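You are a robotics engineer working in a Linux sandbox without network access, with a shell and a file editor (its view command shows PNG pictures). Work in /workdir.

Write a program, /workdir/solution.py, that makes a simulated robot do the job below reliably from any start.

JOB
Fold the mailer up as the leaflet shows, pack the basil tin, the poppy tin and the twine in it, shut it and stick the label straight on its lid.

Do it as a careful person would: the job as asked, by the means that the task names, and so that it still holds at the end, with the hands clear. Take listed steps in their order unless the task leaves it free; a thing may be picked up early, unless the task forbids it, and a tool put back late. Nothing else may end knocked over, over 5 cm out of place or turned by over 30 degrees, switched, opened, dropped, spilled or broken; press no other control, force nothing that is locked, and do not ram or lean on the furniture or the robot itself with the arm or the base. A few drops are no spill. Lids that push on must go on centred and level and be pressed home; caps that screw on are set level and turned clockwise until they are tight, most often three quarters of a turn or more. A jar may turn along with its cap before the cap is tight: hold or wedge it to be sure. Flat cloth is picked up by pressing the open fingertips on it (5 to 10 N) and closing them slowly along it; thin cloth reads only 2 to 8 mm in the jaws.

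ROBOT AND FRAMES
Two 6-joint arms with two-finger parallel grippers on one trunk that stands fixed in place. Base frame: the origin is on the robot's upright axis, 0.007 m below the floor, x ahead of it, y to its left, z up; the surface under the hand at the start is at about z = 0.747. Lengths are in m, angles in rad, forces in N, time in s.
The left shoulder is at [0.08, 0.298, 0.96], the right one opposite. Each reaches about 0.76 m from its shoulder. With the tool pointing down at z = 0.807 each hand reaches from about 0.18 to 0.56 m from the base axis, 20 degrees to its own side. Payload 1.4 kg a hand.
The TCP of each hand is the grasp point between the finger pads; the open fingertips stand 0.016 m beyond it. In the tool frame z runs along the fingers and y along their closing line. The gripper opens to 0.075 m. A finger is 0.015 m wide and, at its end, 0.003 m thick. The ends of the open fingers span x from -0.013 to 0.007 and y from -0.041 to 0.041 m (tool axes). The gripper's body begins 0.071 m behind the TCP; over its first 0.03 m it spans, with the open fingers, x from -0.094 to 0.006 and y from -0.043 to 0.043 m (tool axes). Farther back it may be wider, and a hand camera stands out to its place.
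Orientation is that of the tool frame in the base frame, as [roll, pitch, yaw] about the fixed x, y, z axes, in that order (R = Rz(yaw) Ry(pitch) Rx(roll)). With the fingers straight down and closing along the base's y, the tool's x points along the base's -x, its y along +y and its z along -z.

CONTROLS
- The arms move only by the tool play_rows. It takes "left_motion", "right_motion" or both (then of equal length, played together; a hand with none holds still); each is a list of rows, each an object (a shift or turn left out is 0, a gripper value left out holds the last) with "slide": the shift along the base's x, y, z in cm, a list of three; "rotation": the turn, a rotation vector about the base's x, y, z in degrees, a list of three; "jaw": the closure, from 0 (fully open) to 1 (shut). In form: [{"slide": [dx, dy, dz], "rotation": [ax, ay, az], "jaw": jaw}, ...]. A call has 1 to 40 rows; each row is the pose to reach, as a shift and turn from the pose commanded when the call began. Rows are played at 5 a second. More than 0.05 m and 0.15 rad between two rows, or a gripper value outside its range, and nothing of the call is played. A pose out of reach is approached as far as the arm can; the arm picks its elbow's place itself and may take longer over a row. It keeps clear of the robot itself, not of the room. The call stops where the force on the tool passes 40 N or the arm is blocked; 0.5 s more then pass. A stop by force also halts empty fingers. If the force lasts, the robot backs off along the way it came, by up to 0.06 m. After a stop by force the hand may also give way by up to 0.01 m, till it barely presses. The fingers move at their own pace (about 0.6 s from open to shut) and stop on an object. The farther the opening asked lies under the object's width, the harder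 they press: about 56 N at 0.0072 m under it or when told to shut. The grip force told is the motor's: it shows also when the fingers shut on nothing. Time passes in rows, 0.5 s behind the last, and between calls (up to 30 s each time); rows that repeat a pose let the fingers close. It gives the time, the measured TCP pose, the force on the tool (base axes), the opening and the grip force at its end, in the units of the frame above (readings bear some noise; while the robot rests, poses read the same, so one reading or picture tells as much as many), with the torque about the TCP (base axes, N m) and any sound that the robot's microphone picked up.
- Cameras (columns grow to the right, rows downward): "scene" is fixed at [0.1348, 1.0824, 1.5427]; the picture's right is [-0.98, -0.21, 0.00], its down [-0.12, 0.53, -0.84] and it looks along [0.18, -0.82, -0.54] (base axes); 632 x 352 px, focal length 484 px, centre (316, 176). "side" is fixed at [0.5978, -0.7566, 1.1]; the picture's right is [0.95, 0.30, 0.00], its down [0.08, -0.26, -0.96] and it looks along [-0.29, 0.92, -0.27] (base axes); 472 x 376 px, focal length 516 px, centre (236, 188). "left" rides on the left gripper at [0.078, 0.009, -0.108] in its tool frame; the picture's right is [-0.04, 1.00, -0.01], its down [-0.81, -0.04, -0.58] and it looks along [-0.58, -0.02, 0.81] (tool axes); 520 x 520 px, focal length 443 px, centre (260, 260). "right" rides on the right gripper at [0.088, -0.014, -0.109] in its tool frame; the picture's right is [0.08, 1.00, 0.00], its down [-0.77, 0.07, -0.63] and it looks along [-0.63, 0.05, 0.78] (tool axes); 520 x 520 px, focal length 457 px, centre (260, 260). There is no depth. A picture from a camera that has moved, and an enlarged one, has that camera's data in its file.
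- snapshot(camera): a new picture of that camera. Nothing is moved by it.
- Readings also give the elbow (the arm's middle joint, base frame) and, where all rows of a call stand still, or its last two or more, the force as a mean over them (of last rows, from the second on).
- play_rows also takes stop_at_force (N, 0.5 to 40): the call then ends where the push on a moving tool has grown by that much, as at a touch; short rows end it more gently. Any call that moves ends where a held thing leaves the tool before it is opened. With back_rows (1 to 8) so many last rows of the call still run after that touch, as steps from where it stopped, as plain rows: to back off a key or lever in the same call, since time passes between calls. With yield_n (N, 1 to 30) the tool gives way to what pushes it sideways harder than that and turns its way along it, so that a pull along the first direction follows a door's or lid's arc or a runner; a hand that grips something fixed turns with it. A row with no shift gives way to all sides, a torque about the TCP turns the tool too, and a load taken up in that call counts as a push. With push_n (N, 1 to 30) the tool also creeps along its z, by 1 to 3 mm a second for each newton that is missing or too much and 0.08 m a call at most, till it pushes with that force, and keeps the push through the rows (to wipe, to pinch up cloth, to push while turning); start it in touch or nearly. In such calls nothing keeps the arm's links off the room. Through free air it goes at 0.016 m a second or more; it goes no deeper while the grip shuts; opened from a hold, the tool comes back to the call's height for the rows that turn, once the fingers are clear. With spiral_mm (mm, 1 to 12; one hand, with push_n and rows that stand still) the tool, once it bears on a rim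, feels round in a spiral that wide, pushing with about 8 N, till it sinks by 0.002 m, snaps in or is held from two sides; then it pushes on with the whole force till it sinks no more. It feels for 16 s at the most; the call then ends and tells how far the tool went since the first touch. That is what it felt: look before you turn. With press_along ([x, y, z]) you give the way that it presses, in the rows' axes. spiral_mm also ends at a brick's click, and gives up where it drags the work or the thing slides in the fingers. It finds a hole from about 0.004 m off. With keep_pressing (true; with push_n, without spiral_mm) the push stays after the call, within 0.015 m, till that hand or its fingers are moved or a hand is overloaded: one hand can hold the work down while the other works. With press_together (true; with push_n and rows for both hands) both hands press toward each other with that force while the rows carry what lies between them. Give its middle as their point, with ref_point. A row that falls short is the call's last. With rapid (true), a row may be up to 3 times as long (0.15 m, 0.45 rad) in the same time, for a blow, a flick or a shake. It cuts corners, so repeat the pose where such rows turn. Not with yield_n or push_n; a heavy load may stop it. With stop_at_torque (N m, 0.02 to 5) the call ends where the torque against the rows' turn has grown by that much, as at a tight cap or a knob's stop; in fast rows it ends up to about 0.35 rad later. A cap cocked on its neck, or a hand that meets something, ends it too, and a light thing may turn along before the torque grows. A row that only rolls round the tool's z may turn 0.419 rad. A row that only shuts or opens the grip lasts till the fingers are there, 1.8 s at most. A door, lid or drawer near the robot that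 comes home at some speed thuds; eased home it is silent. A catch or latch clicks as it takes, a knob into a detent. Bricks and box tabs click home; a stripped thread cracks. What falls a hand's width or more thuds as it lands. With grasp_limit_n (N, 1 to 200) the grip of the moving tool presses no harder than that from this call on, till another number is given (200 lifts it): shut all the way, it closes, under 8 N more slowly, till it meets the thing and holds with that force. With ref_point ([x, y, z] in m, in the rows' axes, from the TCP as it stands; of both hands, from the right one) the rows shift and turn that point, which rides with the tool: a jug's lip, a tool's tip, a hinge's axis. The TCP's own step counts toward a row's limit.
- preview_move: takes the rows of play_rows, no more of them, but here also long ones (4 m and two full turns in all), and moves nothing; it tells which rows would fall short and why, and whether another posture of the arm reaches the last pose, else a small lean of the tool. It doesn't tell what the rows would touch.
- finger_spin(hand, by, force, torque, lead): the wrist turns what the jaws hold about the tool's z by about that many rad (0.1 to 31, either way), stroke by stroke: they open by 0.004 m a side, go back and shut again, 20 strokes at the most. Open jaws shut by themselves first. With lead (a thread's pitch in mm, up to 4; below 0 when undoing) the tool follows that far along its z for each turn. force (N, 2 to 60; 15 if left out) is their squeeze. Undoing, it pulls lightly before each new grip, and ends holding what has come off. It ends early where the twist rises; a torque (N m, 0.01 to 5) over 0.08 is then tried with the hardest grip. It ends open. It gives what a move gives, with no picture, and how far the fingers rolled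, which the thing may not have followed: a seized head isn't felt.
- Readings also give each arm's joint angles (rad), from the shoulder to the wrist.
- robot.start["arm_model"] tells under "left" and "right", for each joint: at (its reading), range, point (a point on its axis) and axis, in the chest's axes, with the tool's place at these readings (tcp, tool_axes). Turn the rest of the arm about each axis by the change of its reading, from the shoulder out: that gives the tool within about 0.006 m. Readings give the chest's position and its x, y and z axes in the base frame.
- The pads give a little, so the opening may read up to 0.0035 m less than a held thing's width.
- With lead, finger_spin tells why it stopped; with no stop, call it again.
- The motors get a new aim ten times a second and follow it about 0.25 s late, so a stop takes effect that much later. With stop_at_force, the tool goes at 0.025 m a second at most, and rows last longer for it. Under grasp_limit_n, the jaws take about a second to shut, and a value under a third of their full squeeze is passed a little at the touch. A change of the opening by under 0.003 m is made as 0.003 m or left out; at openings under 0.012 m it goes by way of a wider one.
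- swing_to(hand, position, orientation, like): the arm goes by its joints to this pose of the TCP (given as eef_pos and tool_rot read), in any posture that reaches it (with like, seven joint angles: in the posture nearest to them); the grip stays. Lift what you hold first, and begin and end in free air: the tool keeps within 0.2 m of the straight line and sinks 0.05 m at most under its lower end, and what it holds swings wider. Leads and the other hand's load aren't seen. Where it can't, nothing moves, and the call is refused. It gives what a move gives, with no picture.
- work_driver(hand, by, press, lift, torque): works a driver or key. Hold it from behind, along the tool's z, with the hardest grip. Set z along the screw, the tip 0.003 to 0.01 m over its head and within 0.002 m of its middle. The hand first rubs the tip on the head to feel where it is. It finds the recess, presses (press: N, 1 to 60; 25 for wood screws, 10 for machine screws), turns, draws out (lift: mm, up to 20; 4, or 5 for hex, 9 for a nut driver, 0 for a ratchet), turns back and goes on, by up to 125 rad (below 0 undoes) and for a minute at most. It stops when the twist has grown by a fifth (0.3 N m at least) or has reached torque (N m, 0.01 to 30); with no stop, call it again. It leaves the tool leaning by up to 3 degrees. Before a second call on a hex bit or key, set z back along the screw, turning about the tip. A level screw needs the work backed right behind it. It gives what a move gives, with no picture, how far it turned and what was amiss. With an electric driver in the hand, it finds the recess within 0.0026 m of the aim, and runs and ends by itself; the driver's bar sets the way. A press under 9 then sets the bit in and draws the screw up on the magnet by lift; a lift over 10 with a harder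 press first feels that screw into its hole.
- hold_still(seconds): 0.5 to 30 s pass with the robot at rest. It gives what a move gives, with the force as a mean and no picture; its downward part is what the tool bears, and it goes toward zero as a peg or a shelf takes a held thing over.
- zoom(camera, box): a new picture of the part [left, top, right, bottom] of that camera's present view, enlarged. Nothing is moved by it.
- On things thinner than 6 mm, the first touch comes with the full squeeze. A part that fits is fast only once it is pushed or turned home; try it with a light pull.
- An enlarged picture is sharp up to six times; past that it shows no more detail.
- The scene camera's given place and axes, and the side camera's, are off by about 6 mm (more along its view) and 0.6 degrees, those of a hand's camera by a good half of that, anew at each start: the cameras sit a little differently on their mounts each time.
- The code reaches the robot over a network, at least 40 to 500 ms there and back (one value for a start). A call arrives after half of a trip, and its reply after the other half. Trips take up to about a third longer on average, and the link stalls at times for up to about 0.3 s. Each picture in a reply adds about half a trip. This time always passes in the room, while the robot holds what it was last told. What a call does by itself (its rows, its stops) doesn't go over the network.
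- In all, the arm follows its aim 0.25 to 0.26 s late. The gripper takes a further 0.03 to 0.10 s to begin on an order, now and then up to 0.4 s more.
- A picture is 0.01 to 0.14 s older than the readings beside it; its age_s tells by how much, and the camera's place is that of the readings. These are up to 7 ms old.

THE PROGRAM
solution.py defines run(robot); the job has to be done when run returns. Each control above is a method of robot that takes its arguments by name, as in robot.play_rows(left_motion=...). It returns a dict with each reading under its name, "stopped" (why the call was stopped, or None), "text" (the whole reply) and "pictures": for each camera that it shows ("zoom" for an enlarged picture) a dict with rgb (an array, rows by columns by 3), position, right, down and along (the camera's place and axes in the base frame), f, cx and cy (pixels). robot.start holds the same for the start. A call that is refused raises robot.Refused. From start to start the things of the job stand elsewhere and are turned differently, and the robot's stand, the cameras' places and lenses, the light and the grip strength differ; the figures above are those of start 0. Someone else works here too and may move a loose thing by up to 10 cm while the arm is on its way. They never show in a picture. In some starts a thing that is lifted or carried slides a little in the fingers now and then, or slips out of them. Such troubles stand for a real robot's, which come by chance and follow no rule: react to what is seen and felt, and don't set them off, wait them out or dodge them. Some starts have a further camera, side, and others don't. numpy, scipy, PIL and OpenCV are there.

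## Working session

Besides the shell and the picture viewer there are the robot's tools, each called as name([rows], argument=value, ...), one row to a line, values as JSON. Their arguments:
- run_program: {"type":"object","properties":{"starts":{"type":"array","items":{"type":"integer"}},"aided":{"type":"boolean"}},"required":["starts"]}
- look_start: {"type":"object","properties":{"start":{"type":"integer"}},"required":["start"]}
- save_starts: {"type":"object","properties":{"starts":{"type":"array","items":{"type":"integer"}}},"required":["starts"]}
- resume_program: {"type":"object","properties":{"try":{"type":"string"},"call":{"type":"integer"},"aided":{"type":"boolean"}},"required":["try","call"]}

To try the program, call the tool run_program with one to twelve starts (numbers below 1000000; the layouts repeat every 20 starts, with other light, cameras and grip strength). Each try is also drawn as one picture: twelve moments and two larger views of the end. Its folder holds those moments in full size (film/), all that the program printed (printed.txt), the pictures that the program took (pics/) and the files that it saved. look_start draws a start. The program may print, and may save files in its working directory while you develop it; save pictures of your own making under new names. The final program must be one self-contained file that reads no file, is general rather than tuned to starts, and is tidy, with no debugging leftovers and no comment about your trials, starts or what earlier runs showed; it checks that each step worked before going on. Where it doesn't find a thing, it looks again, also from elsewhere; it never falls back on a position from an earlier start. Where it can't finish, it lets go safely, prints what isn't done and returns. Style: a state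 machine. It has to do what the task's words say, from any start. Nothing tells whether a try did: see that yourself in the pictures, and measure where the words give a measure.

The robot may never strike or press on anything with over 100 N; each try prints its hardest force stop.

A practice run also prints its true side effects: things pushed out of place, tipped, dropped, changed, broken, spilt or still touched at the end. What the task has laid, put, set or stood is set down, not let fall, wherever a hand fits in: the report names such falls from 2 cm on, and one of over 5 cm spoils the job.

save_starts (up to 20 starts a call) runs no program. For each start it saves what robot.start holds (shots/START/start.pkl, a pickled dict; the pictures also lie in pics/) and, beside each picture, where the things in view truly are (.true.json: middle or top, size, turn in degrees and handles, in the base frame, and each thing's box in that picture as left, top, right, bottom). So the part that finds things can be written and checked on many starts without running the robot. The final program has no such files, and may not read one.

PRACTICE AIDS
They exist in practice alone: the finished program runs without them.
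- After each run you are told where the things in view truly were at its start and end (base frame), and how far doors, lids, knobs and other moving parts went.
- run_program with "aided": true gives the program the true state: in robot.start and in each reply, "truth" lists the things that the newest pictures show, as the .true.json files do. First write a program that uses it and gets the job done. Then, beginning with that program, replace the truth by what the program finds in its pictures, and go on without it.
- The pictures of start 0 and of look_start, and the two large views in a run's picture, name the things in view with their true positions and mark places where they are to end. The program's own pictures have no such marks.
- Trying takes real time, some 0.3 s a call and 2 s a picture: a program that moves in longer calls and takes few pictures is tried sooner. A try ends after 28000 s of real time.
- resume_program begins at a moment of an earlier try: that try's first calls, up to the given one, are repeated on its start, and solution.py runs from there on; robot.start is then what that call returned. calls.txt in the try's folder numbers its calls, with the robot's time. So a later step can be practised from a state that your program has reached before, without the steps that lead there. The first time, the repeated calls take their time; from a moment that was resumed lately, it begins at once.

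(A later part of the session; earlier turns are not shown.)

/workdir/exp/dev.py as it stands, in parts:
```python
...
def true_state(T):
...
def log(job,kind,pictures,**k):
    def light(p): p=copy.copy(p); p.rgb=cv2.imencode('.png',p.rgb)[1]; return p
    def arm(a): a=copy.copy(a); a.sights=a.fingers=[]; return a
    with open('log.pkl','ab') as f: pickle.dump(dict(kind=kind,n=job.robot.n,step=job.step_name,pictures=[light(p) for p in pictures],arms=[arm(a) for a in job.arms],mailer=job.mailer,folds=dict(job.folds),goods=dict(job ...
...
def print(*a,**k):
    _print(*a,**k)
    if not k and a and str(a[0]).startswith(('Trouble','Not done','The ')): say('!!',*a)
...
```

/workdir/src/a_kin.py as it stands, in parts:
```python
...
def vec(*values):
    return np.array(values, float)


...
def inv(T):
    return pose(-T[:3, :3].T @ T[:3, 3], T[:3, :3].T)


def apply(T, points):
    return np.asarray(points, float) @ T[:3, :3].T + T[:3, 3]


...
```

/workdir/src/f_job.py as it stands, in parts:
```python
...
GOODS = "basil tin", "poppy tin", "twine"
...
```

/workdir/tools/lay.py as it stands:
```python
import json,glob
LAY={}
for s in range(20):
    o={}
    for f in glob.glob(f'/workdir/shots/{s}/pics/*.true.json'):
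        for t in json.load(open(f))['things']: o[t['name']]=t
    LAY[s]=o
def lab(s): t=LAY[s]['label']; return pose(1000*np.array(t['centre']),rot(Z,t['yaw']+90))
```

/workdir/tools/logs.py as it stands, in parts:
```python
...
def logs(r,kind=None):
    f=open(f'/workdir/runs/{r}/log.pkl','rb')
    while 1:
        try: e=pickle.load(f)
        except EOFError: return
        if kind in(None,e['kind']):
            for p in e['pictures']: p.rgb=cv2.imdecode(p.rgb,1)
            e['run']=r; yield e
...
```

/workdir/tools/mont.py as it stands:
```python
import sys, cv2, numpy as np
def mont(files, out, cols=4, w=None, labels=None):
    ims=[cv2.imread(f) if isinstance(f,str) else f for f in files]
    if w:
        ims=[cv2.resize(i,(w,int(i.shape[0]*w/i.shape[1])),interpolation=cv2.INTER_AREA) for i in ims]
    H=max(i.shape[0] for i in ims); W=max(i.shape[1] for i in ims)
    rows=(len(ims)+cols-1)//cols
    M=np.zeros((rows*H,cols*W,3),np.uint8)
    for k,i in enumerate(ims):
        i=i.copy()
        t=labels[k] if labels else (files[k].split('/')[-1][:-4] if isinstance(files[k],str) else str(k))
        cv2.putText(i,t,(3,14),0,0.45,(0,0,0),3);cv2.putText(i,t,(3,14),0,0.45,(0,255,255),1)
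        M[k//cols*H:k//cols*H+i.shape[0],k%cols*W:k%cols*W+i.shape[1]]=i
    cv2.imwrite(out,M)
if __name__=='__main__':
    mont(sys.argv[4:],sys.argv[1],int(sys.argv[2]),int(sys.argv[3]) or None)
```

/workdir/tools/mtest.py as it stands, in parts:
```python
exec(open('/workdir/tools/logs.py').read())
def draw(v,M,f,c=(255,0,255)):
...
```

```bash
cd /workdir; sed -n '/^WING/,$p' runs/076_start116/trace.txt | cut -c1-420; cat runs/076_start116/printed.txt; echo; head -12 runs/076_start109/trace.txt | cut -c1-300; cat exp/dev.py
```

```text
WING #0 call 580 t 1190
    lid gap 2.6
  fit [588] 0.94 moved 2 0 -0.2  | err 0.4 -0.6 -0.1 
    right wing 45:2.8/1 90:2.9/-3 135:2.2/1
    pinched 10.6
  fit [602] 0.94 moved 5 -0 -0.0 RW=76 | err 0.4 -0.2 0.2 
WING #1 call 602 t 1230
    lid gap 2.6
  fit [610] 0.94 moved 2 -1 -0.4  | err 1.2 -1.6 -0.0 
    right wing 90:0.7/-0 135:2.5/-2
    pinched 10.9
  fit [623] 0.94 moved 7 1 -0.2  | err 0.1 0.3 0.1 
!! Not done: folding the lid's right wing in; folding the lid's left wing and its flap in; shutting the lid; sticking the label on; pressing the label down
  end [629] d [0 0 0] -0.6  
Not done: folding the lid's right wing in; folding the lid's left wing and its flap in; shutting the lid; sticking the label on; pressing the label down
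label at [  77. -254.   74.] -16.0
FIND CLEAR3 SQUARE LIFT2 FRONT BACK RIGHT_EARS LEFT_EARS LEFT_SIDE RIGHT_SIDE BASIL POPPY TWINE WING2

FIND #0 call 1 t 0
    scene 0.47 0.98 359
    r cal 0.8 0.2
  label [13] [ 494. -199.  820.] -11.0 err [-8.9 -5.5  1.7] -0.0 0.93
    r cal 0.8 1.6 - 0.9 - 3.3
    l cal 1.0 0.7 0.6 2.4 3.0 0.1 - 1.8
  goods [50] b[431 424]err[0 2] p[463 333]err[0 3]
  [51] ["left hand row 18 (row 18: the arm would meet the robot's body; short by 0.011 m and 0.017 rad)"]
  [54] ["left hand row 1 (row 1: the arm would meet the robot's body; short by 0.024 m and 0.0 rad)"]
  [57] ["left hand row 1 (row 1: the arm would meet the robot's body; short by 0.033 m and 0.017 rad)"]
  [60] ["left hand row 1 (row 1: the arm would meet the robot's body; short by 0.044 m and 0.017 rad)"]
!! Trouble in finding the things: a move ended early: out of reach


import pickle, os, time, sys, zlib, copy, traceback
np.set_printoptions(precision=1,suppress=True,linewidth=200)
STATE=None; GLANCE='^$'; VIEW=['scene',(0,0,70),400]; STOP=None; AID=('measure','spot_goods','spot_label','check_label'); LOG=[]; steps=None; DRY=False
def say(*a):
    with open('trace.txt','a') as f: print(*a,file=f)
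class Spy:
    """development wrapper: counts calls, keeps truth"""
    def __init__(s,robot): s.r=robot; s.start=robot.start; s.Refused=robot.Refused; s.n=0; s.seen={}; s.t=0
    @property
    def truth(s): return list(s.seen.values())
    def __getattr__(s,name):
        def f(**k):
            r=getattr(s.r,name)(**k); s.n+=1; s.t=r.get('time',s.t)
            if name in('zoom','snapshot'):
                s.seen.update({t['name']:t for t in r.get('truth') or []})
                if 'heard' in r['text']: say('  [%d]'%s.n,r['text'])
            else:
                s.seen={}
                extra=[l for l in r['text'].split('\n') if not l.startswith(('time','stops so','left_','right_','chest','left joints','right joints'))]
                big=[(h[0],np.round(r[h+'_ft_force'])) for h in('left','right') if np.linalg.norm(r.get(h+'_ft_force',0))>33]
                if big: say('  [%d] force'%s.n,*big[0])
                extra=[l.replace('; the commanded pose is now the measured one','').replace('out of reach, approached as far as the arm can: ','') for l in extra]
                if extra: say('  [%d]'%s.n,extra)
            return r
        return f
def save(job,tag):
    r=job.robot
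    pickle.dump(({k:v for k,v in job.__dict__.items() if k not in('robot','mishaps','attempts')},r.n),open(f'state_{r.n}_{tag}.pkl','wb'))
def restore(robot,path):
    d,n=pickle.load(open(path,'rb')); job=Job.__new__(Job); job.__dict__.update(d); job.robot=robot; job.mishaps=Trouble,robot.Refused; robot.n=n; job.attempts=Counter(); return job
for _c in (Arm,Chain,Picture,Good):
    _c.__module__='__main__'; setattr(sys.modules['__main__'],_c.__name__,_c)
def peek(job,cam,P,w):
    if cam not in job.robot.start['pictures'] and not STATE: cam='scene'
    if not hasattr(job,'_pk'): job._pk={}
    if cam in('left','right'):
        a=getattr(job,cam); p=job._pk[cam]=job._pk.get(cam) or job.look(a); p.pose=a.tip@a.mount@nudge(a.errors[a.MOUNT])
    if cam not in job._pk: job._pk[cam]=Picture(job.robot.snapshot(camera=cam)['pictures'][cam])
    p=job._pk[cam]; P=apply(job.mailer,P); u=p.project(P); h=w*p.f/np.linalg.norm(P-p.pose[:3,3])/2
    job.robot.zoom(camera=cam,box=[int(v) for v in (*np.clip(u-h,0,p.size-10),*np.clip(u+h,10,p.size))])
TN={'front wall':'front','back wall':'back','lid':'lid','tuck flap':'flap'}
for _s in('left','right'): TN.update({_s+' front ear':_s+' front ear',_s+' back ear':_s+' back ear',_s+' outer wall':_s+' outer',_s+' wall top':_s+' top',_s+' inner wall':_s+' inner',_s+' lid wing':_s+' wing'})
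CEN={'floor':(0,0,0),'front':(-81.3,0,0),'back':(81.7,0,0),'lid':(161.5,0,0)}
for _n,_s in(('left',1),('right',-1)):
    for _k,_v in{'front ear':(-80.2,123.5),'back ear':(80.1,123.5),'inner':(0,192.2),'outer':(0,131),'top':(0,161.9),'wing':(162.2,112.1)}.items(): CEN[f'{_n} {_k}']=(_v[0],_s*_v[1],0)
def true_state(T):
    folds={TN[t['name'][7:]]:t['now'] for t in T if t['name'][7:] in TN}; C={TN[t['name'][7:]]:t['centre'] for t in T if t['name'][7:] in TN}
    m=[t for t in T if t['name']=='mailer']
    for t in T if m else []:
        n=TN.get(t['name'][7:],''); wall=n.split()[1] if n.endswith('ear') else None
        if wall and wall not in folds and not m[0]['tilt']:
            a=rot(Z,-m[0]['yaw']-90)@t['axis']*(1 if n[0]=='l' else -1); folds[wall]=np.degrees(np.arctan2(a[2]*(1 if wall=='back' else -1),a[0]))
    if not m: return None,folds
    C['floor']=m[0]['centre']; P=panel_poses(folds)
    def known(n): return n=='floor' or (n in folds and known(PANELS[n][0]))
    N=[n for n in C if known(n) and n in CEN]
    A=np.array([apply(P[n],CEN[n]) for n in N]); B=1000*np.array([C[n] for n in N]); yaw=np.radians(m[0]['yaw']+90)
    if len(N)>2:
        a=(A-A.mean(0))[:,:2]@[1,1j]; b=(B-B.mean(0))[:,:2]@[1,1j]; yaw=np.clip(np.angle((b*a.conj()).sum()),yaw-.009,yaw+.009)
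    R=rotvec(yaw*Z); return pose(B.mean(0)-R@A.mean(0),R),folds

def abbr(k): return ''.join(w[0] for w in k.split()).upper()+('l' if k=='flap' else 'loor' if k=='floor' else '')
def log(job,kind,pictures,**k):
    def light(p): p=copy.copy(p); p.rgb=cv2.imencode('.png',p.rgb)[1]; return p
    def arm(a): a=copy.copy(a); a.sights=a.fingers=[]; return a
    with open('log.pkl','ab') as f: pickle.dump(dict(kind=kind,n=job.robot.n,step=job.step_name,pictures=[light(p) for p in pictures],arms=[arm(a) for a in job.arms],mailer=job.mailer,folds=dict(job.folds),goods=dict(job.goods),feeder=job.feeder,tie=getattr(job,'tie',None),truth=job.robot.truth,**k),f)
def tell(job,tag):
    M,f=true_state(job.robot.truth)
    d=np.eye(4) if M is None else inv(job.mailer)@job.tie@M; shown=job.__dict__.setdefault('shown',{}); ch={k:v for k,v in f.items() if abs(v-shown.get(k,0))>1.5}; shown.update(ch)
    tilt=[t['tilt'] for t in job.robot.truth if t['name']=='mailer']
    say(' ',tag,'[%d]'%job.robot.n,'d',d[:3,3].round().astype(int),'%.1f'%yaw_of(d),'tilt%s'%tilt if tilt!=[0] else '',' '.join(abbr(k)+'=%.0f'%v for k,v in ch.items()))
    return M,f
def trace(job,tag,cond=True):
    if cond: say('   ',tag)
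def glance(job,tag):
    if re.search(GLANCE,job.step_name+' '+tag): peek(job,*VIEW); tell(job,tag)
class Halt(BaseException): pass
def checkpoint(job,step,attempt):
    job.step_name=step.name; save(job,step.name); say(f'{step.name} #{attempt} call {job.robot.n} t {job.robot.t:.0f}'); SEQ.append(step.name)
    if step.name==STOP or attempt>=TRIES.get(step.name,9): raise Halt
SEQ=[]; TRIES={}
DBG=[]
def fitted(job,pictures,m,ff,share,loose):
    log(job,'measure',pictures,measured=dict(job.measured),fixed=set(job.fixed),loose=loose,fit=(m,ff,share)); M,f=true_state(job.robot.truth)
    d=inv(job.mailer)@m; ch=' '.join(abbr(k)+'=%.0f'%v for k,v in ff.items() if abs(v-job.measured[k])>6)
    s='  fit [%d] %.2f moved %.0f %.0f %.1f %s'%(job.robot.n,share,*d[:2,3],yaw_of(d),ch)
    if M is not None:
        d=inv(job.tie@M)@m; s+=' | err %.1f %.1f %.1f '%(*d[:2,3],yaw_of(d))+' '.join(f'{abbr(k)}={ff[k]:.0f}/{v:.0f}' for k,v in f.items() if abs(ff[k]-v)>(3 if k in('front','back') else 6))
    say(s)
_gi,_li=Job.goods_in,Job.label_in
def goods_in(job,p):
    log(job,'goods',[p]); F=_gi(job,p)
    T={t['name']:apply(job.tie,1000*vec(*t['centre'])) for t in job.robot.truth if t['name'] in GOODS}
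    say('  goods [%d]'%job.robot.n,*[n[0]+str(g.top[:2].astype(int))+('err'+str((g.top-T[n])[:2].round().astype(int)) if n in T else '') for n,g in F.items()]); return F
def true_label(job):
    return next((job.tie@pose(1000*np.array(t['centre']),rot(Z,t['yaw']+90)) for t in job.robot.truth if t['name']=='label'),None)
def held(job,p,L,kind='held',**k):
    log(job,kind,[p],**k); T=true_label(job)
    say(' ',kind,'[%d]'%job.robot.n,None if L is None else '%s %.1f'%(L[:3,3].round(),yaw_of(L))+('' if T is None else ' err %s %.1f'%((L-T)[:3,3],yaw_of(L)-yaw_of(T))),'%.2f'%DBG[-1][1])
def label_in(job,p,guess=None):
    L=_li(job,p,guess); held(job,p,L,'label',guess=guess); return L
Job.fitted,Job.goods_in,Job.label_in,Job.held=fitted,goods_in,label_in,held
_print=print
def print(*a,**k):
    _print(*a,**k)
    if not k and a and str(a[0]).startswith(('Trouble','Not done','The ')): say('!!',*a)
def finale(job):
    job.clear_view(); peek(job,'scene',(0,0,40),320); M,f=tell(job,'end'); L=true_label(job)
    if M is not None and L is not None: L=inv(job.tie@M)@L; print('label at',L[:3,3],'%.1f'%yaw_of(L))
_find=Job.find_mailer
def find_mailer(job):
    _find(job); job.z0=job.mailer[2,3]
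    if job.robot.truth: job.tie=job.mailer@inv(true_state(job.robot.truth)[0])
Job.find_mailer,Job.trace,Job.glance,Job.checkpoint=find_mailer,trace,glance,checkpoint
_settle=Job.settle
def settle(job,*arms,**k):
    a=arms[0]; s0=a.short(); _settle(job,*arms,**k)
    if np.linalg.norm(a.short())>4.5: say('    unsettled [%d]'%job.robot.n,s0.round(),a.short().round(),'q',a.q,'lag',(1000*a.lag).round(),'F',a.force.round())
Job.settle=settle
def run(robot):
    global STATE
    if robot.start.get('time',9)<1: STATE=None
    if isinstance(STATE,dict): STATE=STATE[min(STATE,key=lambda t:abs(t-robot.start['time']))]
    job=restore(Spy(robot),STATE) if STATE else Job(Spy(robot))
    try: steps(job) if steps else job.run(Step[job.step_name] if STATE else Step.FIND) or finale(job)
    except Halt: pass
    except Exception: print(traceback.format_exc()[-600:]); say(traceback.format_exc())
    print(' '.join(f'{k}{v if v>1 else ""}' for k,v in Counter(SEQ).items()))
```

```bash
cd /workdir; ls runs/076_start103/film; ls runs/076_start103/pics | tail -24 | tr '\n' ' '; cat runs/076_start103/printed.txt | tail -5; grep -n "WING\|RW=" runs/076_start1[01][0-24-9]/trace.txt | grep "fit" | cut -c1-140
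```

```text
00_0s.png
01_41s.png
02_92s.png
03_149s.png
04_242s.png
05_385s.png
06_623s.png
07_769s.png
08_951s.png
09_1182s.png
10_1458s.png
11_1707s.png
764_left.json 764_left.png 765_right.json 765_right.png 769_right.json 769_right.png 772_right.json 772_right.png 789_left.json 789_left.png 795_left.json 795_left.png 817_left.json 817_left.png 818_right.json 818_right.png 822_left.json 822_left.png 833_left.json 833_left.png 834_right.json 834_right.png 841_zoom.json 841_zoom.png The label lies 4 mm and 1 degrees from its place.
label at [  3.3 -21.7  65.1] -0.1
FIND CLEAR3 SQUARE LIFT2 FRONT BACK RIGHT_EARS LEFT_EARS LEFT_SIDE2 RIGHT_SIDE BASIL POPPY TWINE WING FLAP SHUT LABEL RUB
runs/076_start100/trace.txt:149:  fit [705] 0.87 moved 4 1 -1.0 RW=86 | err 0.2 -0.4 0.1 
runs/076_start104/trace.txt:134:  fit [618] 0.89 moved -0 -2 -0.3 RW=89 | err 0.9 -1.7 0.1 
runs/076_start105/trace.txt:115:  fit [559] 0.93 moved 2 -0 0.2 RW=87 | err 1.5 -1.6 -0.1 
runs/076_start107/trace.txt:134:  fit [635] 0.87 moved 4 0 -1.4 RW=85 | err 1.3 -0.0 0.1 LT=82/92 LI=98/87
runs/076_start109/trace.txt:161:  fit [751] 0.91 moved 0 3 -0.6 RW=85 | err 1.6 -1.1 -0.0 
runs/076_start111/trace.txt:127:  fit [607] 0.78 moved 0 1 1.1 RW=87 | err 2.7 -0.5 0.3 LT=82/94
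runs/076_start112/trace.txt:160:  fit [720] 0.92 moved 5 -3 0.3 RW=87 | err 0.7 -0.9 0.1 
runs/076_start116/trace.txt:128:  fit [602] 0.94 moved 5 -0 -0.0 RW=76 | err 0.4 -0.2 0.2 
runs/076_start118/trace.txt:152:  fit [728] 0.91 moved 7 -3 -0.2 RW=80 | err 0.4 0.4 0.0 RT=81/94 RI=98/86
runs/076_start118/trace.txt:165:  fit [788] 0.86 moved -6 -6 1.1 L=99 Fl=78 | err 0.5 0.3 0.1 RT=81/93 RW=79/89 RI=98/86
runs/076_start118/trace.txt:172:  fit [810] 0.77 moved 0 0 -0.4  | err 0.6 0.6 -0.3 L=99/92 Fl=78/88 RT=81/93 RW=79/89 RI=98/86
runs/076_start118/trace.txt:175:  fit [817] 0.98 moved 2 -0 -0.0  | err 2.3 0.3 -0.3 L=100/92 Fl=78/88 RT=81/93 RW=79/89 RI=98/86
runs/076_start118/trace.txt:177:  fit [838] 0.86 moved -6 0 0.7  | err 0.6 1.0 0.0 RT=81/93 RW=80/89 RI=98/86
runs/076_start118/trace.txt:181:  fit [854] 0.92 moved -0 -0 0.0  | err -0.1 1.0 0.0 RT=81/93 RW=78/89 RI=98/86
runs/076_start119/trace.txt:137:  fit [646] 0.94 moved 3 -2 -1.1 RW=86 | err 0.7 0.1 0.1 
```

```bash
cd /workdir; ls runs/076_start103/pics/*zoom.png | tail -4; python3 tools/mont.py v/a.png 3 1500 $(ls runs/076_start103/pics/*zoom.png | tail -3) runs/076_start103/pics/764_left.png runs/076_start103/pics/765_right.png runs/076_start103/pics/833_left.png
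```

```text
runs/076_start103/pics/395_zoom.png
runs/076_start103/pics/743_zoom.png
runs/076_start103/pics/755_zoom.png
runs/076_start103/pics/841_zoom.png
```

View /workdir/v/a.png

```text
read_image /workdir/v/a.png failed: ret.returncode=1, ret.stderr=b'convert: the picture is 4500x3000 pixels; each side may be at most 4096\n'
```

```bash
cd /workdir; python3 tools/mont.py v/a.png 3 480 $(ls runs/076_start103/pics/*zoom.png | tail -3) runs/076_start103/pics/764_left.png runs/076_start103/pics/765_right.png runs/076_start103/pics/833_left.png
```

```text
(no output)
```

View /workdir/v/a.png

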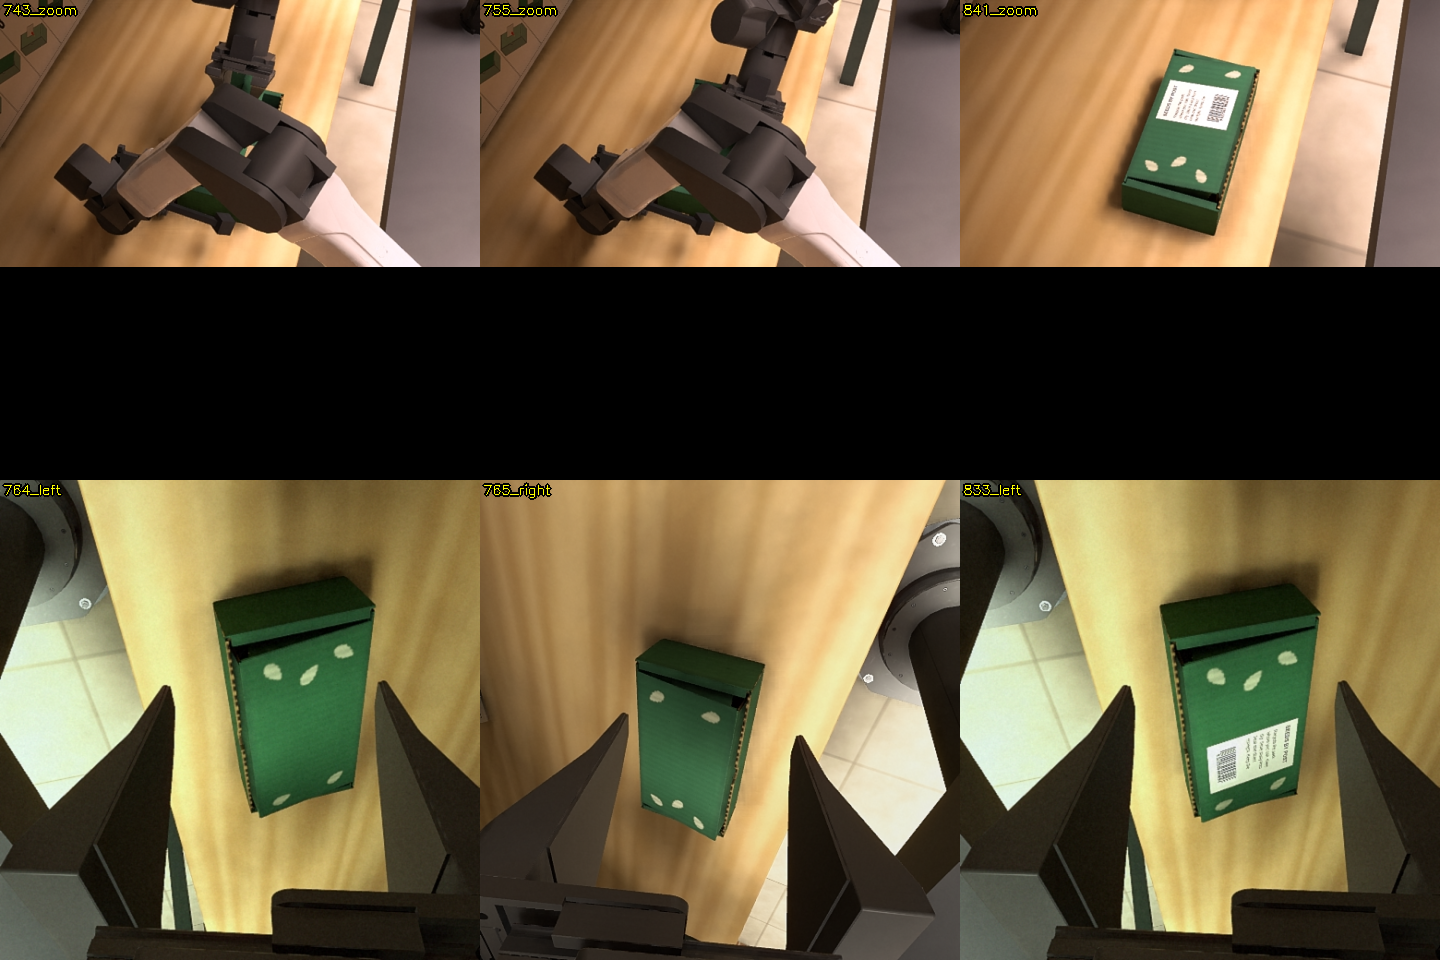

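```bash
cd /workdir; sed -n '/^BASIL/,/^WING/p' runs/076_start103/trace.txt | cut -c1-220; cat tools/logs.py; cat src/b_model.py | head -70
```

```text
BASIL #0 call 518 t 1131
  goods [522] b[559 371]err[-1  6]
  goods [525] b[557 371]err[-4  6]
    basil tin tilt 43 heading -15 gap 42.8 of 43.6 short [-1. -2.  0.]
    unsettled [538] [ 5. -5.  4.] [ 1. -5.  1.] q [-1.   0.7  1.7  0.3 -0.6 -0.8] lag [  6. -36.  20. -29. -15. -10.] F [ 2. -3. -1.]
    basil tin down, short [-0. -0. -5.]
  goods [546] b[395 -63]err[-3  2]
  fit [551] 0.92 moved -0 0 0.1  | err -2.1 3.4 0.2 
POPPY #0 call 551 t 1215
  goods [555] p[380 342]err[-2  6] t[488 311]err[-1  6]
  goods [558] p[373 341]err[-9  5] t[485 309]err[-4  4]
    unsettled [564] [6. 1. 2.] [6. 1. 3.] q [ 0.2  0.4  2.7 -0.7  0.1  0.2] lag [ -7.  26. -35. -56.  12.   9.] F [-10.  -2.  11.]
    poppy tin tilt 43 heading 0 gap 42.2 of 43.6 short [-6. -1. -1.]
    poppy tin down, short [ 0. -1. -2.]
  goods [576] p[385  30]err[-2  4]
  fit [581] 0.92 moved -0 -0 0.0  | err -2.2 3.4 0.2 
TWINE #0 call 581 t 1287
  goods [585] t[488 310]err[-1  5]
  goods [588] t[488 310]err[0 5]
    twine tilt 27 heading 0 gap 39.1 of 40.0 short [-3. -0. -2.]
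    twine down, short [ 2. -3. -2.]
  goods [608] b[394 -62]err[-4  3] p[388  35]err[-4  3] t[358 -14]err[-4  3]
  fit [613] 0.92 moved 0 0 0.1  | err -2.0 3.8 0.3 
WING #0 call 613 t 1361
exec(open('/workdir/tools/load.py').read()); exec(open('/workdir/exp/dev.py').read())
def logs(r,kind=None):
    f=open(f'/workdir/runs/{r}/log.pkl','rb')
    while 1:
        try: e=pickle.load(f)
        except EOFError: return
        if kind in(None,e['kind']):
            for p in e['pictures']: p.rgb=cv2.imdecode(p.rgb,1)
            e['run']=r; yield e
def sheet(images,cols,w,path='/workdir/v/a.png',tags=None):
    ims=[cv2.resize(i,(w,int(i.shape[0]*w/i.shape[1])),interpolation=cv2.INTER_AREA) for i in images]; h=max(i.shape[0] for i in ims)
    out=np.zeros((-(-len(ims)//cols)*h,cols*w,3),np.uint8)
    for k,i in enumerate(ims):
        i=np.ascontiguousarray(i if i.ndim==3 else np.dstack([i]*3))
        if tags: cv2.putText(i,str(tags[k]),(2,12),0,.4,(255,255,0))
        out[k//cols*h:k//cols*h+i.shape[0],k%cols*w:k%cols*w+w]=i
    cv2.imwrite(path,out[...,::-1])
class R: Refused=KeyError
# ------------------------------------------------------- the mailer's shape
# Mailer frame: origin in the middle of the floor panel, x toward the lid, y to the left; mm.

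CARD = 3.0


def mirrored(half):
    return half + [(x, -y) for x, y in half[::-1] if y]


def mailer_panels():
    """Each panel's parent, a point and the axis of its crease, and its outline in the flat blank."""
    panels = {
        "floor": (None, 54 * X, Y, mirrored([(-54, 103.3), (54, 103.3)])),
        "front": ("floor", -54 * X, Y, mirrored([(-97.7, 0), (-99.2, 5.5), (-103.2, 9.5), (-108.7, 11),
                                                  (-108.7, 101.6), (-54, 101.6)])),
        "back": ("floor", 54 * X, -Y, mirrored([(54, 101.6), (109.5, 101.6)])),
        "lid": ("back", 108.8 * X, -Y, mirrored([(109.5, 93.6), (214.5, 93.6)])),
        "flap": ("lid", 213 * X, -Y, mirrored([(214.5, 88.4), (241.5, 88.4), (249.9, 86.7), (257.1, 82),
                                               (261.8, 74.8), (263.5, 66.4)])),
    }
    ear = [(57.3, 101.6), (57.3, 146.3), (62.3, 151.3), (90.8, 151.3), (105.2, 126.5), (106.8, 101.6)]
    wing = [(111.8, 93.6), (113.2, 100), (117.5, 108.5), (124, 116.5), (133, 124), (144, 131.8), (156.3, 139.3),
            (191.7, 139.3), (207.8, 93.6)]
    for side, s in (("left", 1), ("right", -1)):
        for name, parent, crease, outline in (
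                ("front ear", "front", 100, [(-x, y) for x, y in ear]),
                ("back ear", "back", 100, ear),
                ("outer", "floor", 103.3, [(-55.5, 103.3), (-55.5, 159.8), (55.5, 159.8), (55.5, 103.3)]),
                ("top", side + " outer", 158.3, [(-51.5, 159.8), (-51.5, 165.1), (51.5, 165.1), (51.5, 159.8)]),
                ("inner", side + " top", 165.1, [(-51.5, 165.1), (-48.8, 219.3), (48.8, 219.3), (51.5, 165.1)]),
                ("wing", "lid", 92.3, wing)):
            panels[f"{side} {name}"] = (parent, s * crease * Y, s * X, [(x, s * y) for x, y in outline])
    return panels


PANELS = mailer_panels()


def panel_poses(folds):
    """Pose of each panel in the mailer frame, from the fold angles in degrees; the floor's is its tipping back."""
    poses = {}
    for name, (parent, point, axis, _) in PANELS.items():
        poses[name] = poses.get(parent, np.eye(4)) @ hinge(point, axis, folds.get(name, 0))
    return poses


def within(outline, points):
    """Which of the points lie inside the polygon."""
    x, y = points[..., 0], points[..., 1]
    inside = np.zeros(x.shape, bool)
    for (x0, y0), (x1, y1) in zip(outline, np.roll(outline, -1, 0)):
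        if y0 != y1:
            inside ^= ((y0 > y) != (y1 > y)) & (x < x0 + (y - y0) * (x1 - x0) / (y1 - y0))
    return inside


def on_blank(points):
    return np.any([within(panel[3], points) for panel in PANELS.values()], axis=0)


def rim(outline, step):
    """Points along a polygon, with their outward normals."""
    points, normals = [], []
    corners = np.c_[np.array(outline, float), np.zeros(len(outline))]
    for a, b in zip(corners, np.roll(corners, -1, 0)):
        count = max(1, round(np.linalg.norm(b - a) / step))
        normal = unit(np.cross(b - a, Z))
        if within(outline, (a + b) / 2 + 0.1 * normal):
            normal = -normal
```

```bash
cd /workdir; cat > /tmp/tw.py <<'E'
exec(open('/workdir/tools/logs.py').read())
import glob
for r in sorted(glob.glob('/workdir/runs/07[56]_*')):
    r=r.split('/')[-1]
    if not os.path.exists(f'/workdir/runs/{r}/log.pkl'): continue
    s=''; last=None
    for e in logs(r,'measure'):
        if e['step'] in('TWINE','WING','FLAP','SHUT'):
            M,f=true_state(e['truth'])
            if M is None: continue
            G={t['name'][0]:apply(inv(M),1000*vec(*t['centre']))[:2].round().astype(int).tolist() for t in e['truth'] if t['name'] in GOODS}
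            if 't' in G and abs(G['t'][1])<100 and (last is None or np.abs(np.subtract(G['t'],last)).max()>1): s+=f" {e['step']} {G if last is None else G['t']}"; last=G['t']
            if e['step']=='SHUT': s+=' L%.0f Fl%.0f'%(f.get('lid',0),f.get('flap',0))
    print(r,s)
E
python3 /tmp/tw.py
```

```text
075_start100 
075_start101  TWINE {'b': [12, -47], 'p': [11, 42], 't': [-20, -1]} WING [-22, -2] FLAP [-24, -1] L0 Fl0
075_start102  TWINE {'b': [15, -44], 'p': [13, 43], 't': [-20, -1]} WING [-22, 0] L0 Fl0
075_start106 
075_start108  TWINE {'b': [7, -47], 'p': [13, 46], 't': [-20, -1]} FLAP [-22, 0] L0 Fl0
075_start109  TWINE {'b': [11, -44], 'p': [13, 41], 't': [-20, 0]} WING [-22, 1] SHUT [-19, -2] L20 Fl68 L0 Fl68 SHUT [-21, -1] L13 Fl69 L0 Fl69
075_start110  TWINE {'b': [15, -45], 'p': [12, 42], 't': [-21, -2]} FLAP [-23, -1] L0 Fl0
075_start114  TWINE {'b': [18, -46], 'p': [14, 44], 't': [-22, 0]} FLAP [-23, -2] FLAP [-23, 0] L0 Fl0
075_start115 
075_start116  TWINE {'b': [10, -46], 'p': [11, 42], 't': [-22, -1]}
075_start117 
075_start119 
076_start100  TWINE {'b': [7, -46], 'p': [9, 46], 't': [-20, 0]} L0 Fl0
076_start103  TWINE {'b': [12, -47], 'p': [5, 51], 't': [-25, 1]} WING [-27, 3] FLAP [-29, 3] L0 Fl0
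076_start104  TWINE {'b': [11, -45], 'p': [11, 46], 't': [-19, 0]} FLAP [-21, 1] L0 Fl0
076_start105  TWINE {'b': [14, -46], 'p': [11, 44], 't': [-18, -1]} FLAP [-20, -1] L0 Fl0
076_start107  TWINE {'b': [13, -44], 'p': [11, 44], 't': [-21, 1]} SHUT [-23, 1] L0 Fl0
076_start109  TWINE {'b': [11, -46], 'p': [15, 43], 't': [-17, -1]} WING [-19, 0] WING [-17, -1] FLAP [-19, -1] L0 Fl0
076_start111  TWINE {'b': [13, -42], 'p': [17, 43], 't': [-19, 2]} WING [-21, 1] SHUT [-23, 3] L0 Fl0
076_start112  TWINE {'b': [11, -42], 'p': [12, 42], 't': [-22, -1]} WING [-24, -1] FLAP [-26, 0] L0 Fl0
076_start113 
076_start116  TWINE {'b': [13, -46], 'p': [12, 42], 't': [-19, -1]} WING [-20, -3]
076_start118  TWINE {'b': [11, -43], 'p': [11, 43], 't': [-21, 0]} FLAP [-23, 0] L0 Fl0
076_start119  TWINE {'b': [10, -45], 'p': [11, 45], 't': [-16, 0]} L0 Fl0
```

```bash
cd /workdir; cat tools/dry.py | head -60; grep -h "lid 90" runs/0[67]*/trace.txt | cut -c1-110 | tail -20
```

```text
# kinematic rehearsal of the whole job on saved layouts
import glob,sys,os
os.chdir('/tmp')
for f in sorted(glob.glob('/workdir/src/*.py'))+['/workdir/exp/dev.py','/workdir/tools/lay.py']: exec(compile(open(f).read(),f,'exec'))
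VERB=os.environ.get('V'); FOOT={'left':[],'right':[]}
say=lambda *a: print(*a) if VERB else None
class Fake:
    class Refused(Exception): pass
    def __init__(s,k): s.start=pickle.load(open(f'/workdir/shots/{k}/start.pkl','rb')); s.n=s.t=0; s.k=k
    def snapshot(s,camera): return s.start
def card_green_at(*a): return .3
finger_edges=sight_blank=lambda *a:None
lim=lambda n: -11 if 'hands' in n or 'tin' in n else 0
_jn=Arm.joints_near; DEV={}
def jn(a,T):
    q=_jn(a,T); k=SEQ[-1]+a.side[0]; DEV[k]=max(DEV.get(k,0),np.degrees(apart(a.tip_at(q,0,a.errors),T)[1])); return q
Arm.joints_near=jn
class DryJob(Job):
    def find_mailer(s):
        s.clear_view(); s.mailer=true_state(list(LAY[s.robot.k].values()))[0]
    def measure(s,p,d=0): return 1
    def held_label(s,h): s.view(s.left,apply(s.right.tip@h,20*X),240); return s.right.tip@h
    def label_near(s,p,e): return e
    def reach_for(s,n,t,h): s.travel(s.left,(s.grip(s.foot(n),t,h,40),OPEN)); return s.foot(n)
    def glance(s,t): pass
    def take_lid(s,a): w=s.width; s.width=2.5; Job.take_lid(s,a); s.width=w
    def drag(s,g):
        m=s.mailer; Job.drag(s,g); v=min(box_distance(apply(inv(s.feeder),card_points(blend(m,g,t),s.folds)),(-20,-61,-99),(101,61,2)).min() for t in np.linspace(.2,1,6))
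        if v<15: s.bad.setdefault(s.step_name+'/drag',[]).append({'card':v})
    def hold(s,arm,gap,press,*o):
        v=max(s.ease(arm,[s.site(arm)(*x,gap)],s.gauge(arm,'card')) for x in o); Job.hold(s,arm,gap,press,*o)
        if v<8: s.bad.setdefault(s.step_name+'/hold',[]).append({'ease':v})
    def settle(s,*a,**k): pass
    def bend_flap(s,a): s.width=5; Job.bend_flap(s,a); s.width=0
    def look(s,a): a.mount=np.eye(4); return s.scene_view
    def label_in(s,p,g=0): return lab(s.robot.k)
    def find_again(s,n): s.view(s.left,s.goods[n].top,230)
    def goods_in(s,p): return {n:Good(1000*vec(*t['centre'][:2],t['foot_top_z'][1]),500*t['size'][0]) for n in GOODS for t in [LAY[s.robot.k][n]] if s.step_name=='FIND'}
    def pick_up(s,n,*a): s.width=2*s.goods[n].radius; s.target=n; Job.pick_up(s,n,*a)
    def set_down(s,n,f,*a): Job.set_down(s,n,f,*a); s.width=0; s.target=None; s.notes.append(f'{n[0]}{f[:2].round().astype(int)}') if s.step_name=='CLEAR' or a[-1]<50 else 0
    def checkpoint(s,step,k): s.step_name=step.name; say(step.name); SEQ.append(step.name)
    def play(s,aims,**k):
        s.robot.n+=1; s.heard+='click'*any(a.push[2]<-19 or a.gap_aim==40 for a in aims); s.robot.t+=.7; worst={}
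        for step in zip(*aims.values()):
            s.robot.t+=.2
            for arm,(q,gap) in zip(aims,step): arm.q=q; arm.gap_aim=gap; arm.gap=max(gap,s.width); arm.slack=0*q
            if s.mailer is None: continue
            for arm in aims:
                p,r=arm.balls(arm.q,arm.gap); o=s.other(arm); b,rb=o.balls(o.q,o.gap)
                d=dict(joint=arm.chain.margin(arm.q+arm.bend(arm.q)@arm.push)*100,hands=(cdist(p,b)-r[:,None]-rb).min()-15,stand=(box_distance(p,(-200,-440,0),(174,440,853))-r).min(),table=(p[:,2]-r)[r>10].min()-s.table)
                if s.feeder is not None and s.step_name!='LABEL': d['feeder']=(feeder_distance(s.feeder,p)-r).min()
                d.update({n:(g.distance(p)-r).min() for n,g in s.goods.items() if n!=s.target})
                for n,v in d.items(): worst[arm.side[0]+':'+n]=min(v,worst.get(arm.side[0]+':'+n,99))
                fr=[f.name for f in traceback.extract_stack()]
                if 'travel' not in fr and 'drag' not in fr and s.step_name in('FRONT','LIFT','BACK','LEFT_EARS','RIGHT_EARS','LEFT_SIDE','RIGHT_SIDE','WING','SHUT'):
                    m=apply(inv(s.mailer),p); FOOT[arm.side].append((s.step_name,m,r))
        w=' '.join(f'{n}={v:.0f}' for n,v in worst.items() if v<lim(n))
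        if w: s.bad.setdefault(s.step_name+'/'+[f for f in fr if f not in('move','play','work')][-1],[]).append({n:v for n,v in worst.items() if v<lim(n)})
Arm.lead=lambda a,q,w,p:q; Arm.short=lambda a:0*Z
def dry(k):
  lid 90 [-7.  6. -0.] [527] d [-2 -5  0] -2.1  
  lid 90 [-4.  7.  0.] [542] d [-3 -7  0] -4.2  
```

```bash
cd /workdir; for r in 100 104 109 112 118 119; do echo "== $r"; sed -n '/^LEFT_EARS/,/^BASIL/p' runs/076_start$r/trace.txt | grep -v "unsettled\|held thing\|lid gap\|ear \|dragged\|hold " | cut -c1-150 | sed 's/ | err.*[0-9]\.[0-9] / | /; s/\[.heard: a sharp click.*/click/' | awk 'BEGIN{p=0} /^LEFT_SIDE/{if(!p)print last; p=1} {if(p)print; last=$0}' | grep -v "moved [-0-9 .]*| *$"; done | head -150
```

```text
== 100
  fit [432] 0.84 moved -1 -0 0.3 LFE=71 LBE=81 | 
LEFT_SIDE #0 call 432 t 809
  fit [442] 0.95 moved -17 2 -0.7 B=82 | 
    left outer 40:1.2/-3 65:0.5/-0 92:0.4/-1
    left top 60:2.6/-0
    left top 90:2.5/1
    left inner 35:2.9/-1 70:2.7/5
    drawn 8.7 [3. 1. 0.]
  fit [470] 0.82 moved 2 -8 -0.8 B=89 LO=93 LT=37 LI=69 | LT=37/75
  fit [476] 0.86 moved 4 -2 -1.3  | LT=37/75 LFE=77/89 LI=69/104 LBE=80/89
LEFT_SIDE #1 call 476 t 907
  fit [484] 0.90 moved -19 -4 -0.4  | LT=39/75
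  fit [490] 0.81 moved 14 3 0.6  | LT=39/75
  fit [496] 0.89 moved -10 -7 -1.2  | LT=39/75
    left outer 80:0.0/-3 92:0.0/2
    left inner 35:2.9/-14 70:1.8/-13
    drawn 9.2 [4. 0. 1.]
  fit [511] 0.93 moved -6 -1 -1.0 LT=80 LI=99 | 
  [517] ['heard: click, click']
RIGHT_SIDE #0 call 525 t 1007
    right outer 40:1.2/0 65:1.3/-3 92:0.7/-1
    right top 60:2.6/-2
    right top 90:2.5/-4
    right inner 35:2.9/1 70:2.9/4
    drawn 8.7 [3. 4. 2.]
  fit [554] 0.89 moved -8 2 -0.8 RO=48 RT=37 RI=80 | 
  fit [560] 0.81 moved 4 2 0.0  | RI=80/60 RT=38/55 RFE=75/85
RIGHT_SIDE #1 call 560 t 1086
    right outer 80:1.9/-4 92:1.9/3
    right inner 35:2.9/-7 70:1.8/-4
  [578] ['heard: click, click']
    drawn 9.5 [ 3. -0.  4.]
BASIL #0 call 591 t 1150
== 104
  fit [337] 0.75 moved -0 1 -0.1 LFE=77 LBE=83 | LI=6/0 F=90/87
LEFT_SIDE #0 call 337 t 740
  fit [347] 0.86 moved -11 2 -0.2 B=86 | 
    left outer 40:1.2/-1 65:0.9/-0 92:0.9/1
    left top 60:2.6/1
    left top 90:2.5/-2
    left inner 35:2.9/2 70:3.1/4
    drawn 17.2 [4. 1. 2.]
  fit [366] 0.92 moved -4 -6 -0.1 LO=48 LT=91 LI=13 | LI=13/49 LT=91/56
  fit [372] 0.80 moved 7 1 -1.7 B=77 | LI=13/49 LT=90/56 LFE=77/84 F=89/86
LEFT_SIDE #1 call 372 t 830
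  fit [380] 0.94 moved -17 -2 -0.2 B=85 | LI=14/49 LT=90/56 LFE=77/83
  fit [386] 0.74 moved 12 6 0.4  | LI=14/49 LT=89/56
  fit [392] 0.85 moved -4 -4 -0.1  | LI=15/48 LT=89/56
    left outer 80:1.8/-3 92:1.9/6
    left inner 35:2.9/-9 70:1.8/-5
  [401] ['heard: click, click']
    drawn 9.5 [4. 1. 3.]
RIGHT_SIDE #0 call 409 t 922
    right outer 40:1.2/-0 65:1.2/-1 92:1.0/0
    right top 60:2.6/0
    right top 90:2.5/-2
    right inner 35:2.9/-0 70:2.8/6
    drawn 16.8 [3. 0. 1.]
  fit [436] 0.83 moved -12 3 -0.7 RO=49 RT=80 RI=38 | RI=38/48
  fit [442] 0.68 moved 3 1 -0.8  | RI=38/48 RT=79/57 RFE=72/85
RIGHT_SIDE #1 call 442 t 994
  fit [452] 0.84 moved -4 3 -0.8  | RI=40/48
    right outer 80:1.9/-3 92:1.9/5
    right inner 35:2.9/-5 70:2.0/-3
    drawn 8.8 [3. 0. 2.]
  fit [467] 0.83 moved -1 2 -0.9 RO=90 RI=99 | 
  [473] ['heard: click, click']
BASIL #0 call 485 t 1088
== 109
  fit [447] 0.99 moved -0 0 -0.1 LFE=76 LBE=81 | 
LEFT_SIDE #0 call 447 t 884
  fit [457] 0.99 moved -9 -1 -0.5 B=86 | 
    left outer 40:1.2/-2 65:0.8/0 92:0.8/-1
    left top 60:2.6/0
    left top 90:2.5/0
    left inner 35:2.9/2 70:3.2/2
    drawn 8.9 [ 1. -2.  0.]
  fit [476] 0.95 moved -9 -5 -0.7 LO=48 LT=37 LI=78 | LI=78/64 LT=37/49
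  fit [482] 0.88 moved 5 6 -2.5 B=74 | LI=77/63 LT=37/49 LFE=76/82
LEFT_SIDE #1 call 482 t 960
  fit [492] 0.89 moved -3 -1 -0.6 B=88 | LI=77/63 LT=37/49
    left outer 80:1.8/-2 92:2.1/4
    left inner 35:2.9/-3 70:2.2/-7
    drawn 9.2 [ 5. -2.  2.]
  fit [510] 0.97 moved -3 -2 -0.3  | LI=77/65 LT=40/50
  fit [516] 0.83 moved 4 3 -0.4 B=74 | LI=77/65 LT=40/50 LFE=75/82
LEFT_SIDE #2 call 516 t 1030
  fit [524] 0.96 moved -12 -3 0.1 B=85 | LI=77/65 LT=40/50 LFE=75/82
  fit [530] 0.86 moved 2 3 -0.9  | LI=77/65 LT=40/50 LFE=74/82
    left outer 80:1.8/-2 92:2.1/5
    left inner 35:2.9/-7 70:1.8/-5
    drawn 8.6 [ 1. -2. -0.]
  fit [545] 0.90 moved -2 -0 0.2 LO=90 LT=76 LI=99 | LFE=76/90
  [551] ['heard: click, click']
RIGHT_SIDE #0 call 559 t 1114
    right outer 40:1.2/-2 65:0.9/-2 92:0.6/-1
    right top 60:2.6/-1
    right top 90:2.5/-4
    right inner 35:2.9/0 70:2.8/4
    drawn 16.5 [2. 1. 1.]
  fit [588] 0.93 moved -2 2 -0.9 RO=50 RT=88 RI=15 | RI=15/49
  fit [594] 0.79 moved 4 0 0.3  | RI=15/49 RT=87/56 RFE=73/85
RIGHT_SIDE #1 call 594 t 1194
  fit [602] 0.88 moved -1 1 -0.3  | RI=16/49
    right outer 80:1.8/-4 92:1.8/4
    right inner 35:2.9/-6 70:1.9/-2
    drawn 8.9 [2. 1. 1.]
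  fit [617] 0.79 moved 2 3 -1.0 RO=92 RT=82 RI=99 | 
  [623] ['heard: click, click']
BASIL #0 call 637 t 1279
== 112
  fit [378] 0.73 moved 2 0 0.1 F=94 LFE=74 LBE=83 | LFE=74/81 F=94/86
LEFT_SIDE #0 call 378 t 903
  fit [388] 0.81 moved -5 0 0.3 B=87 | F=93/86 LFE=74/80
    left outer 40:1.2/-3 65:0.6/-0 92:0.5/1
    left top 60:2.6/-0
    left top 90:2.5/-3
    left inner 35:2.9/-1 70:2.6/4
    drawn 8.6 [ 2. -5.  1.]
  fit [407] 0.83 moved -4 -3 0.1 F=86 LO=49 LT=90 LI=27 | LI=27/60 LT=90/56
  fit [413] 0.84 moved 1 -1 -0.9 F=93 B=78 | LI=26/59 LT=88/56 LFE=74/83 F=93/86
LEFT_SIDE #1 call 413 t 999
  fit [421] 0.87 moved -11 -0 0.4 B=87 | LI=27/59 LT=89/56
  fit [427] 0.81 moved 9 1 -0.6  | LI=26/59 LT=87/56
    left outer 80:1.7/-2 92:1.9/4
    left inner 35:2.9/-8 70:1.8/-5
    drawn 8.5 [ 1. -2.  1.]
  fit [445] 0.83 moved 2 -3 -0.1  | LI=32/63 LT=86/55
  fit [451] 0.83 moved 2 -2 -0.6 F=93 B=81 | LI=31/62 LT=84/54 RFE=71/78 LFE=74/83 F=93/86
LEFT_SIDE #2 call 451 t 1091
  fit [461] 0.94 moved -6 1 0.8 F=86 B=88 | LI=31/62 LT=84/54 RFE=71/78
    left outer 80:1.7/-2 92:1.9/6
    left inner 35:2.9/-9 70:1.8/-7
    drawn 9.1 [ 1. -2.  1.]
  fit [476] 0.80 moved 2 -0 0.9 LO=94 LT=36 LI=78 | RFE=71/78 LT=36/76
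  fit [482] 0.80 moved 4 -2 -0.3 F=91 | LT=35/76 RFE=71/78 LFE=76/89 LI=79/102 LBE=81/89 F=91/86
LEFT_SIDE #3 call 482 t 1175
  fit [490] 0.89 moved -11 1 0.3 F=85 | LT=36/77 RFE=71/78 LFE=77/90
    left outer 80:0.0/-1 92:0.0/7
    left inner 35:2.9/-16 70:1.8/-16
  [499] ['heard: click, click']
    drawn 9.4 [ 2. -2.  2.]
RIGHT_SIDE #0 call 507 t 1238
    right outer 40:1.2/-4 65:0.6/1 92:0.7/-1
    right top 60:2.6/-2
    right top 90:2.5/-3
    right inner 35:2.9/2 70:3.1/6
    drawn 8.9 [4. 3. 1.]
  fit [536] 0.79 moved -0 7 0.1 RO=96 RT=47 | 
```

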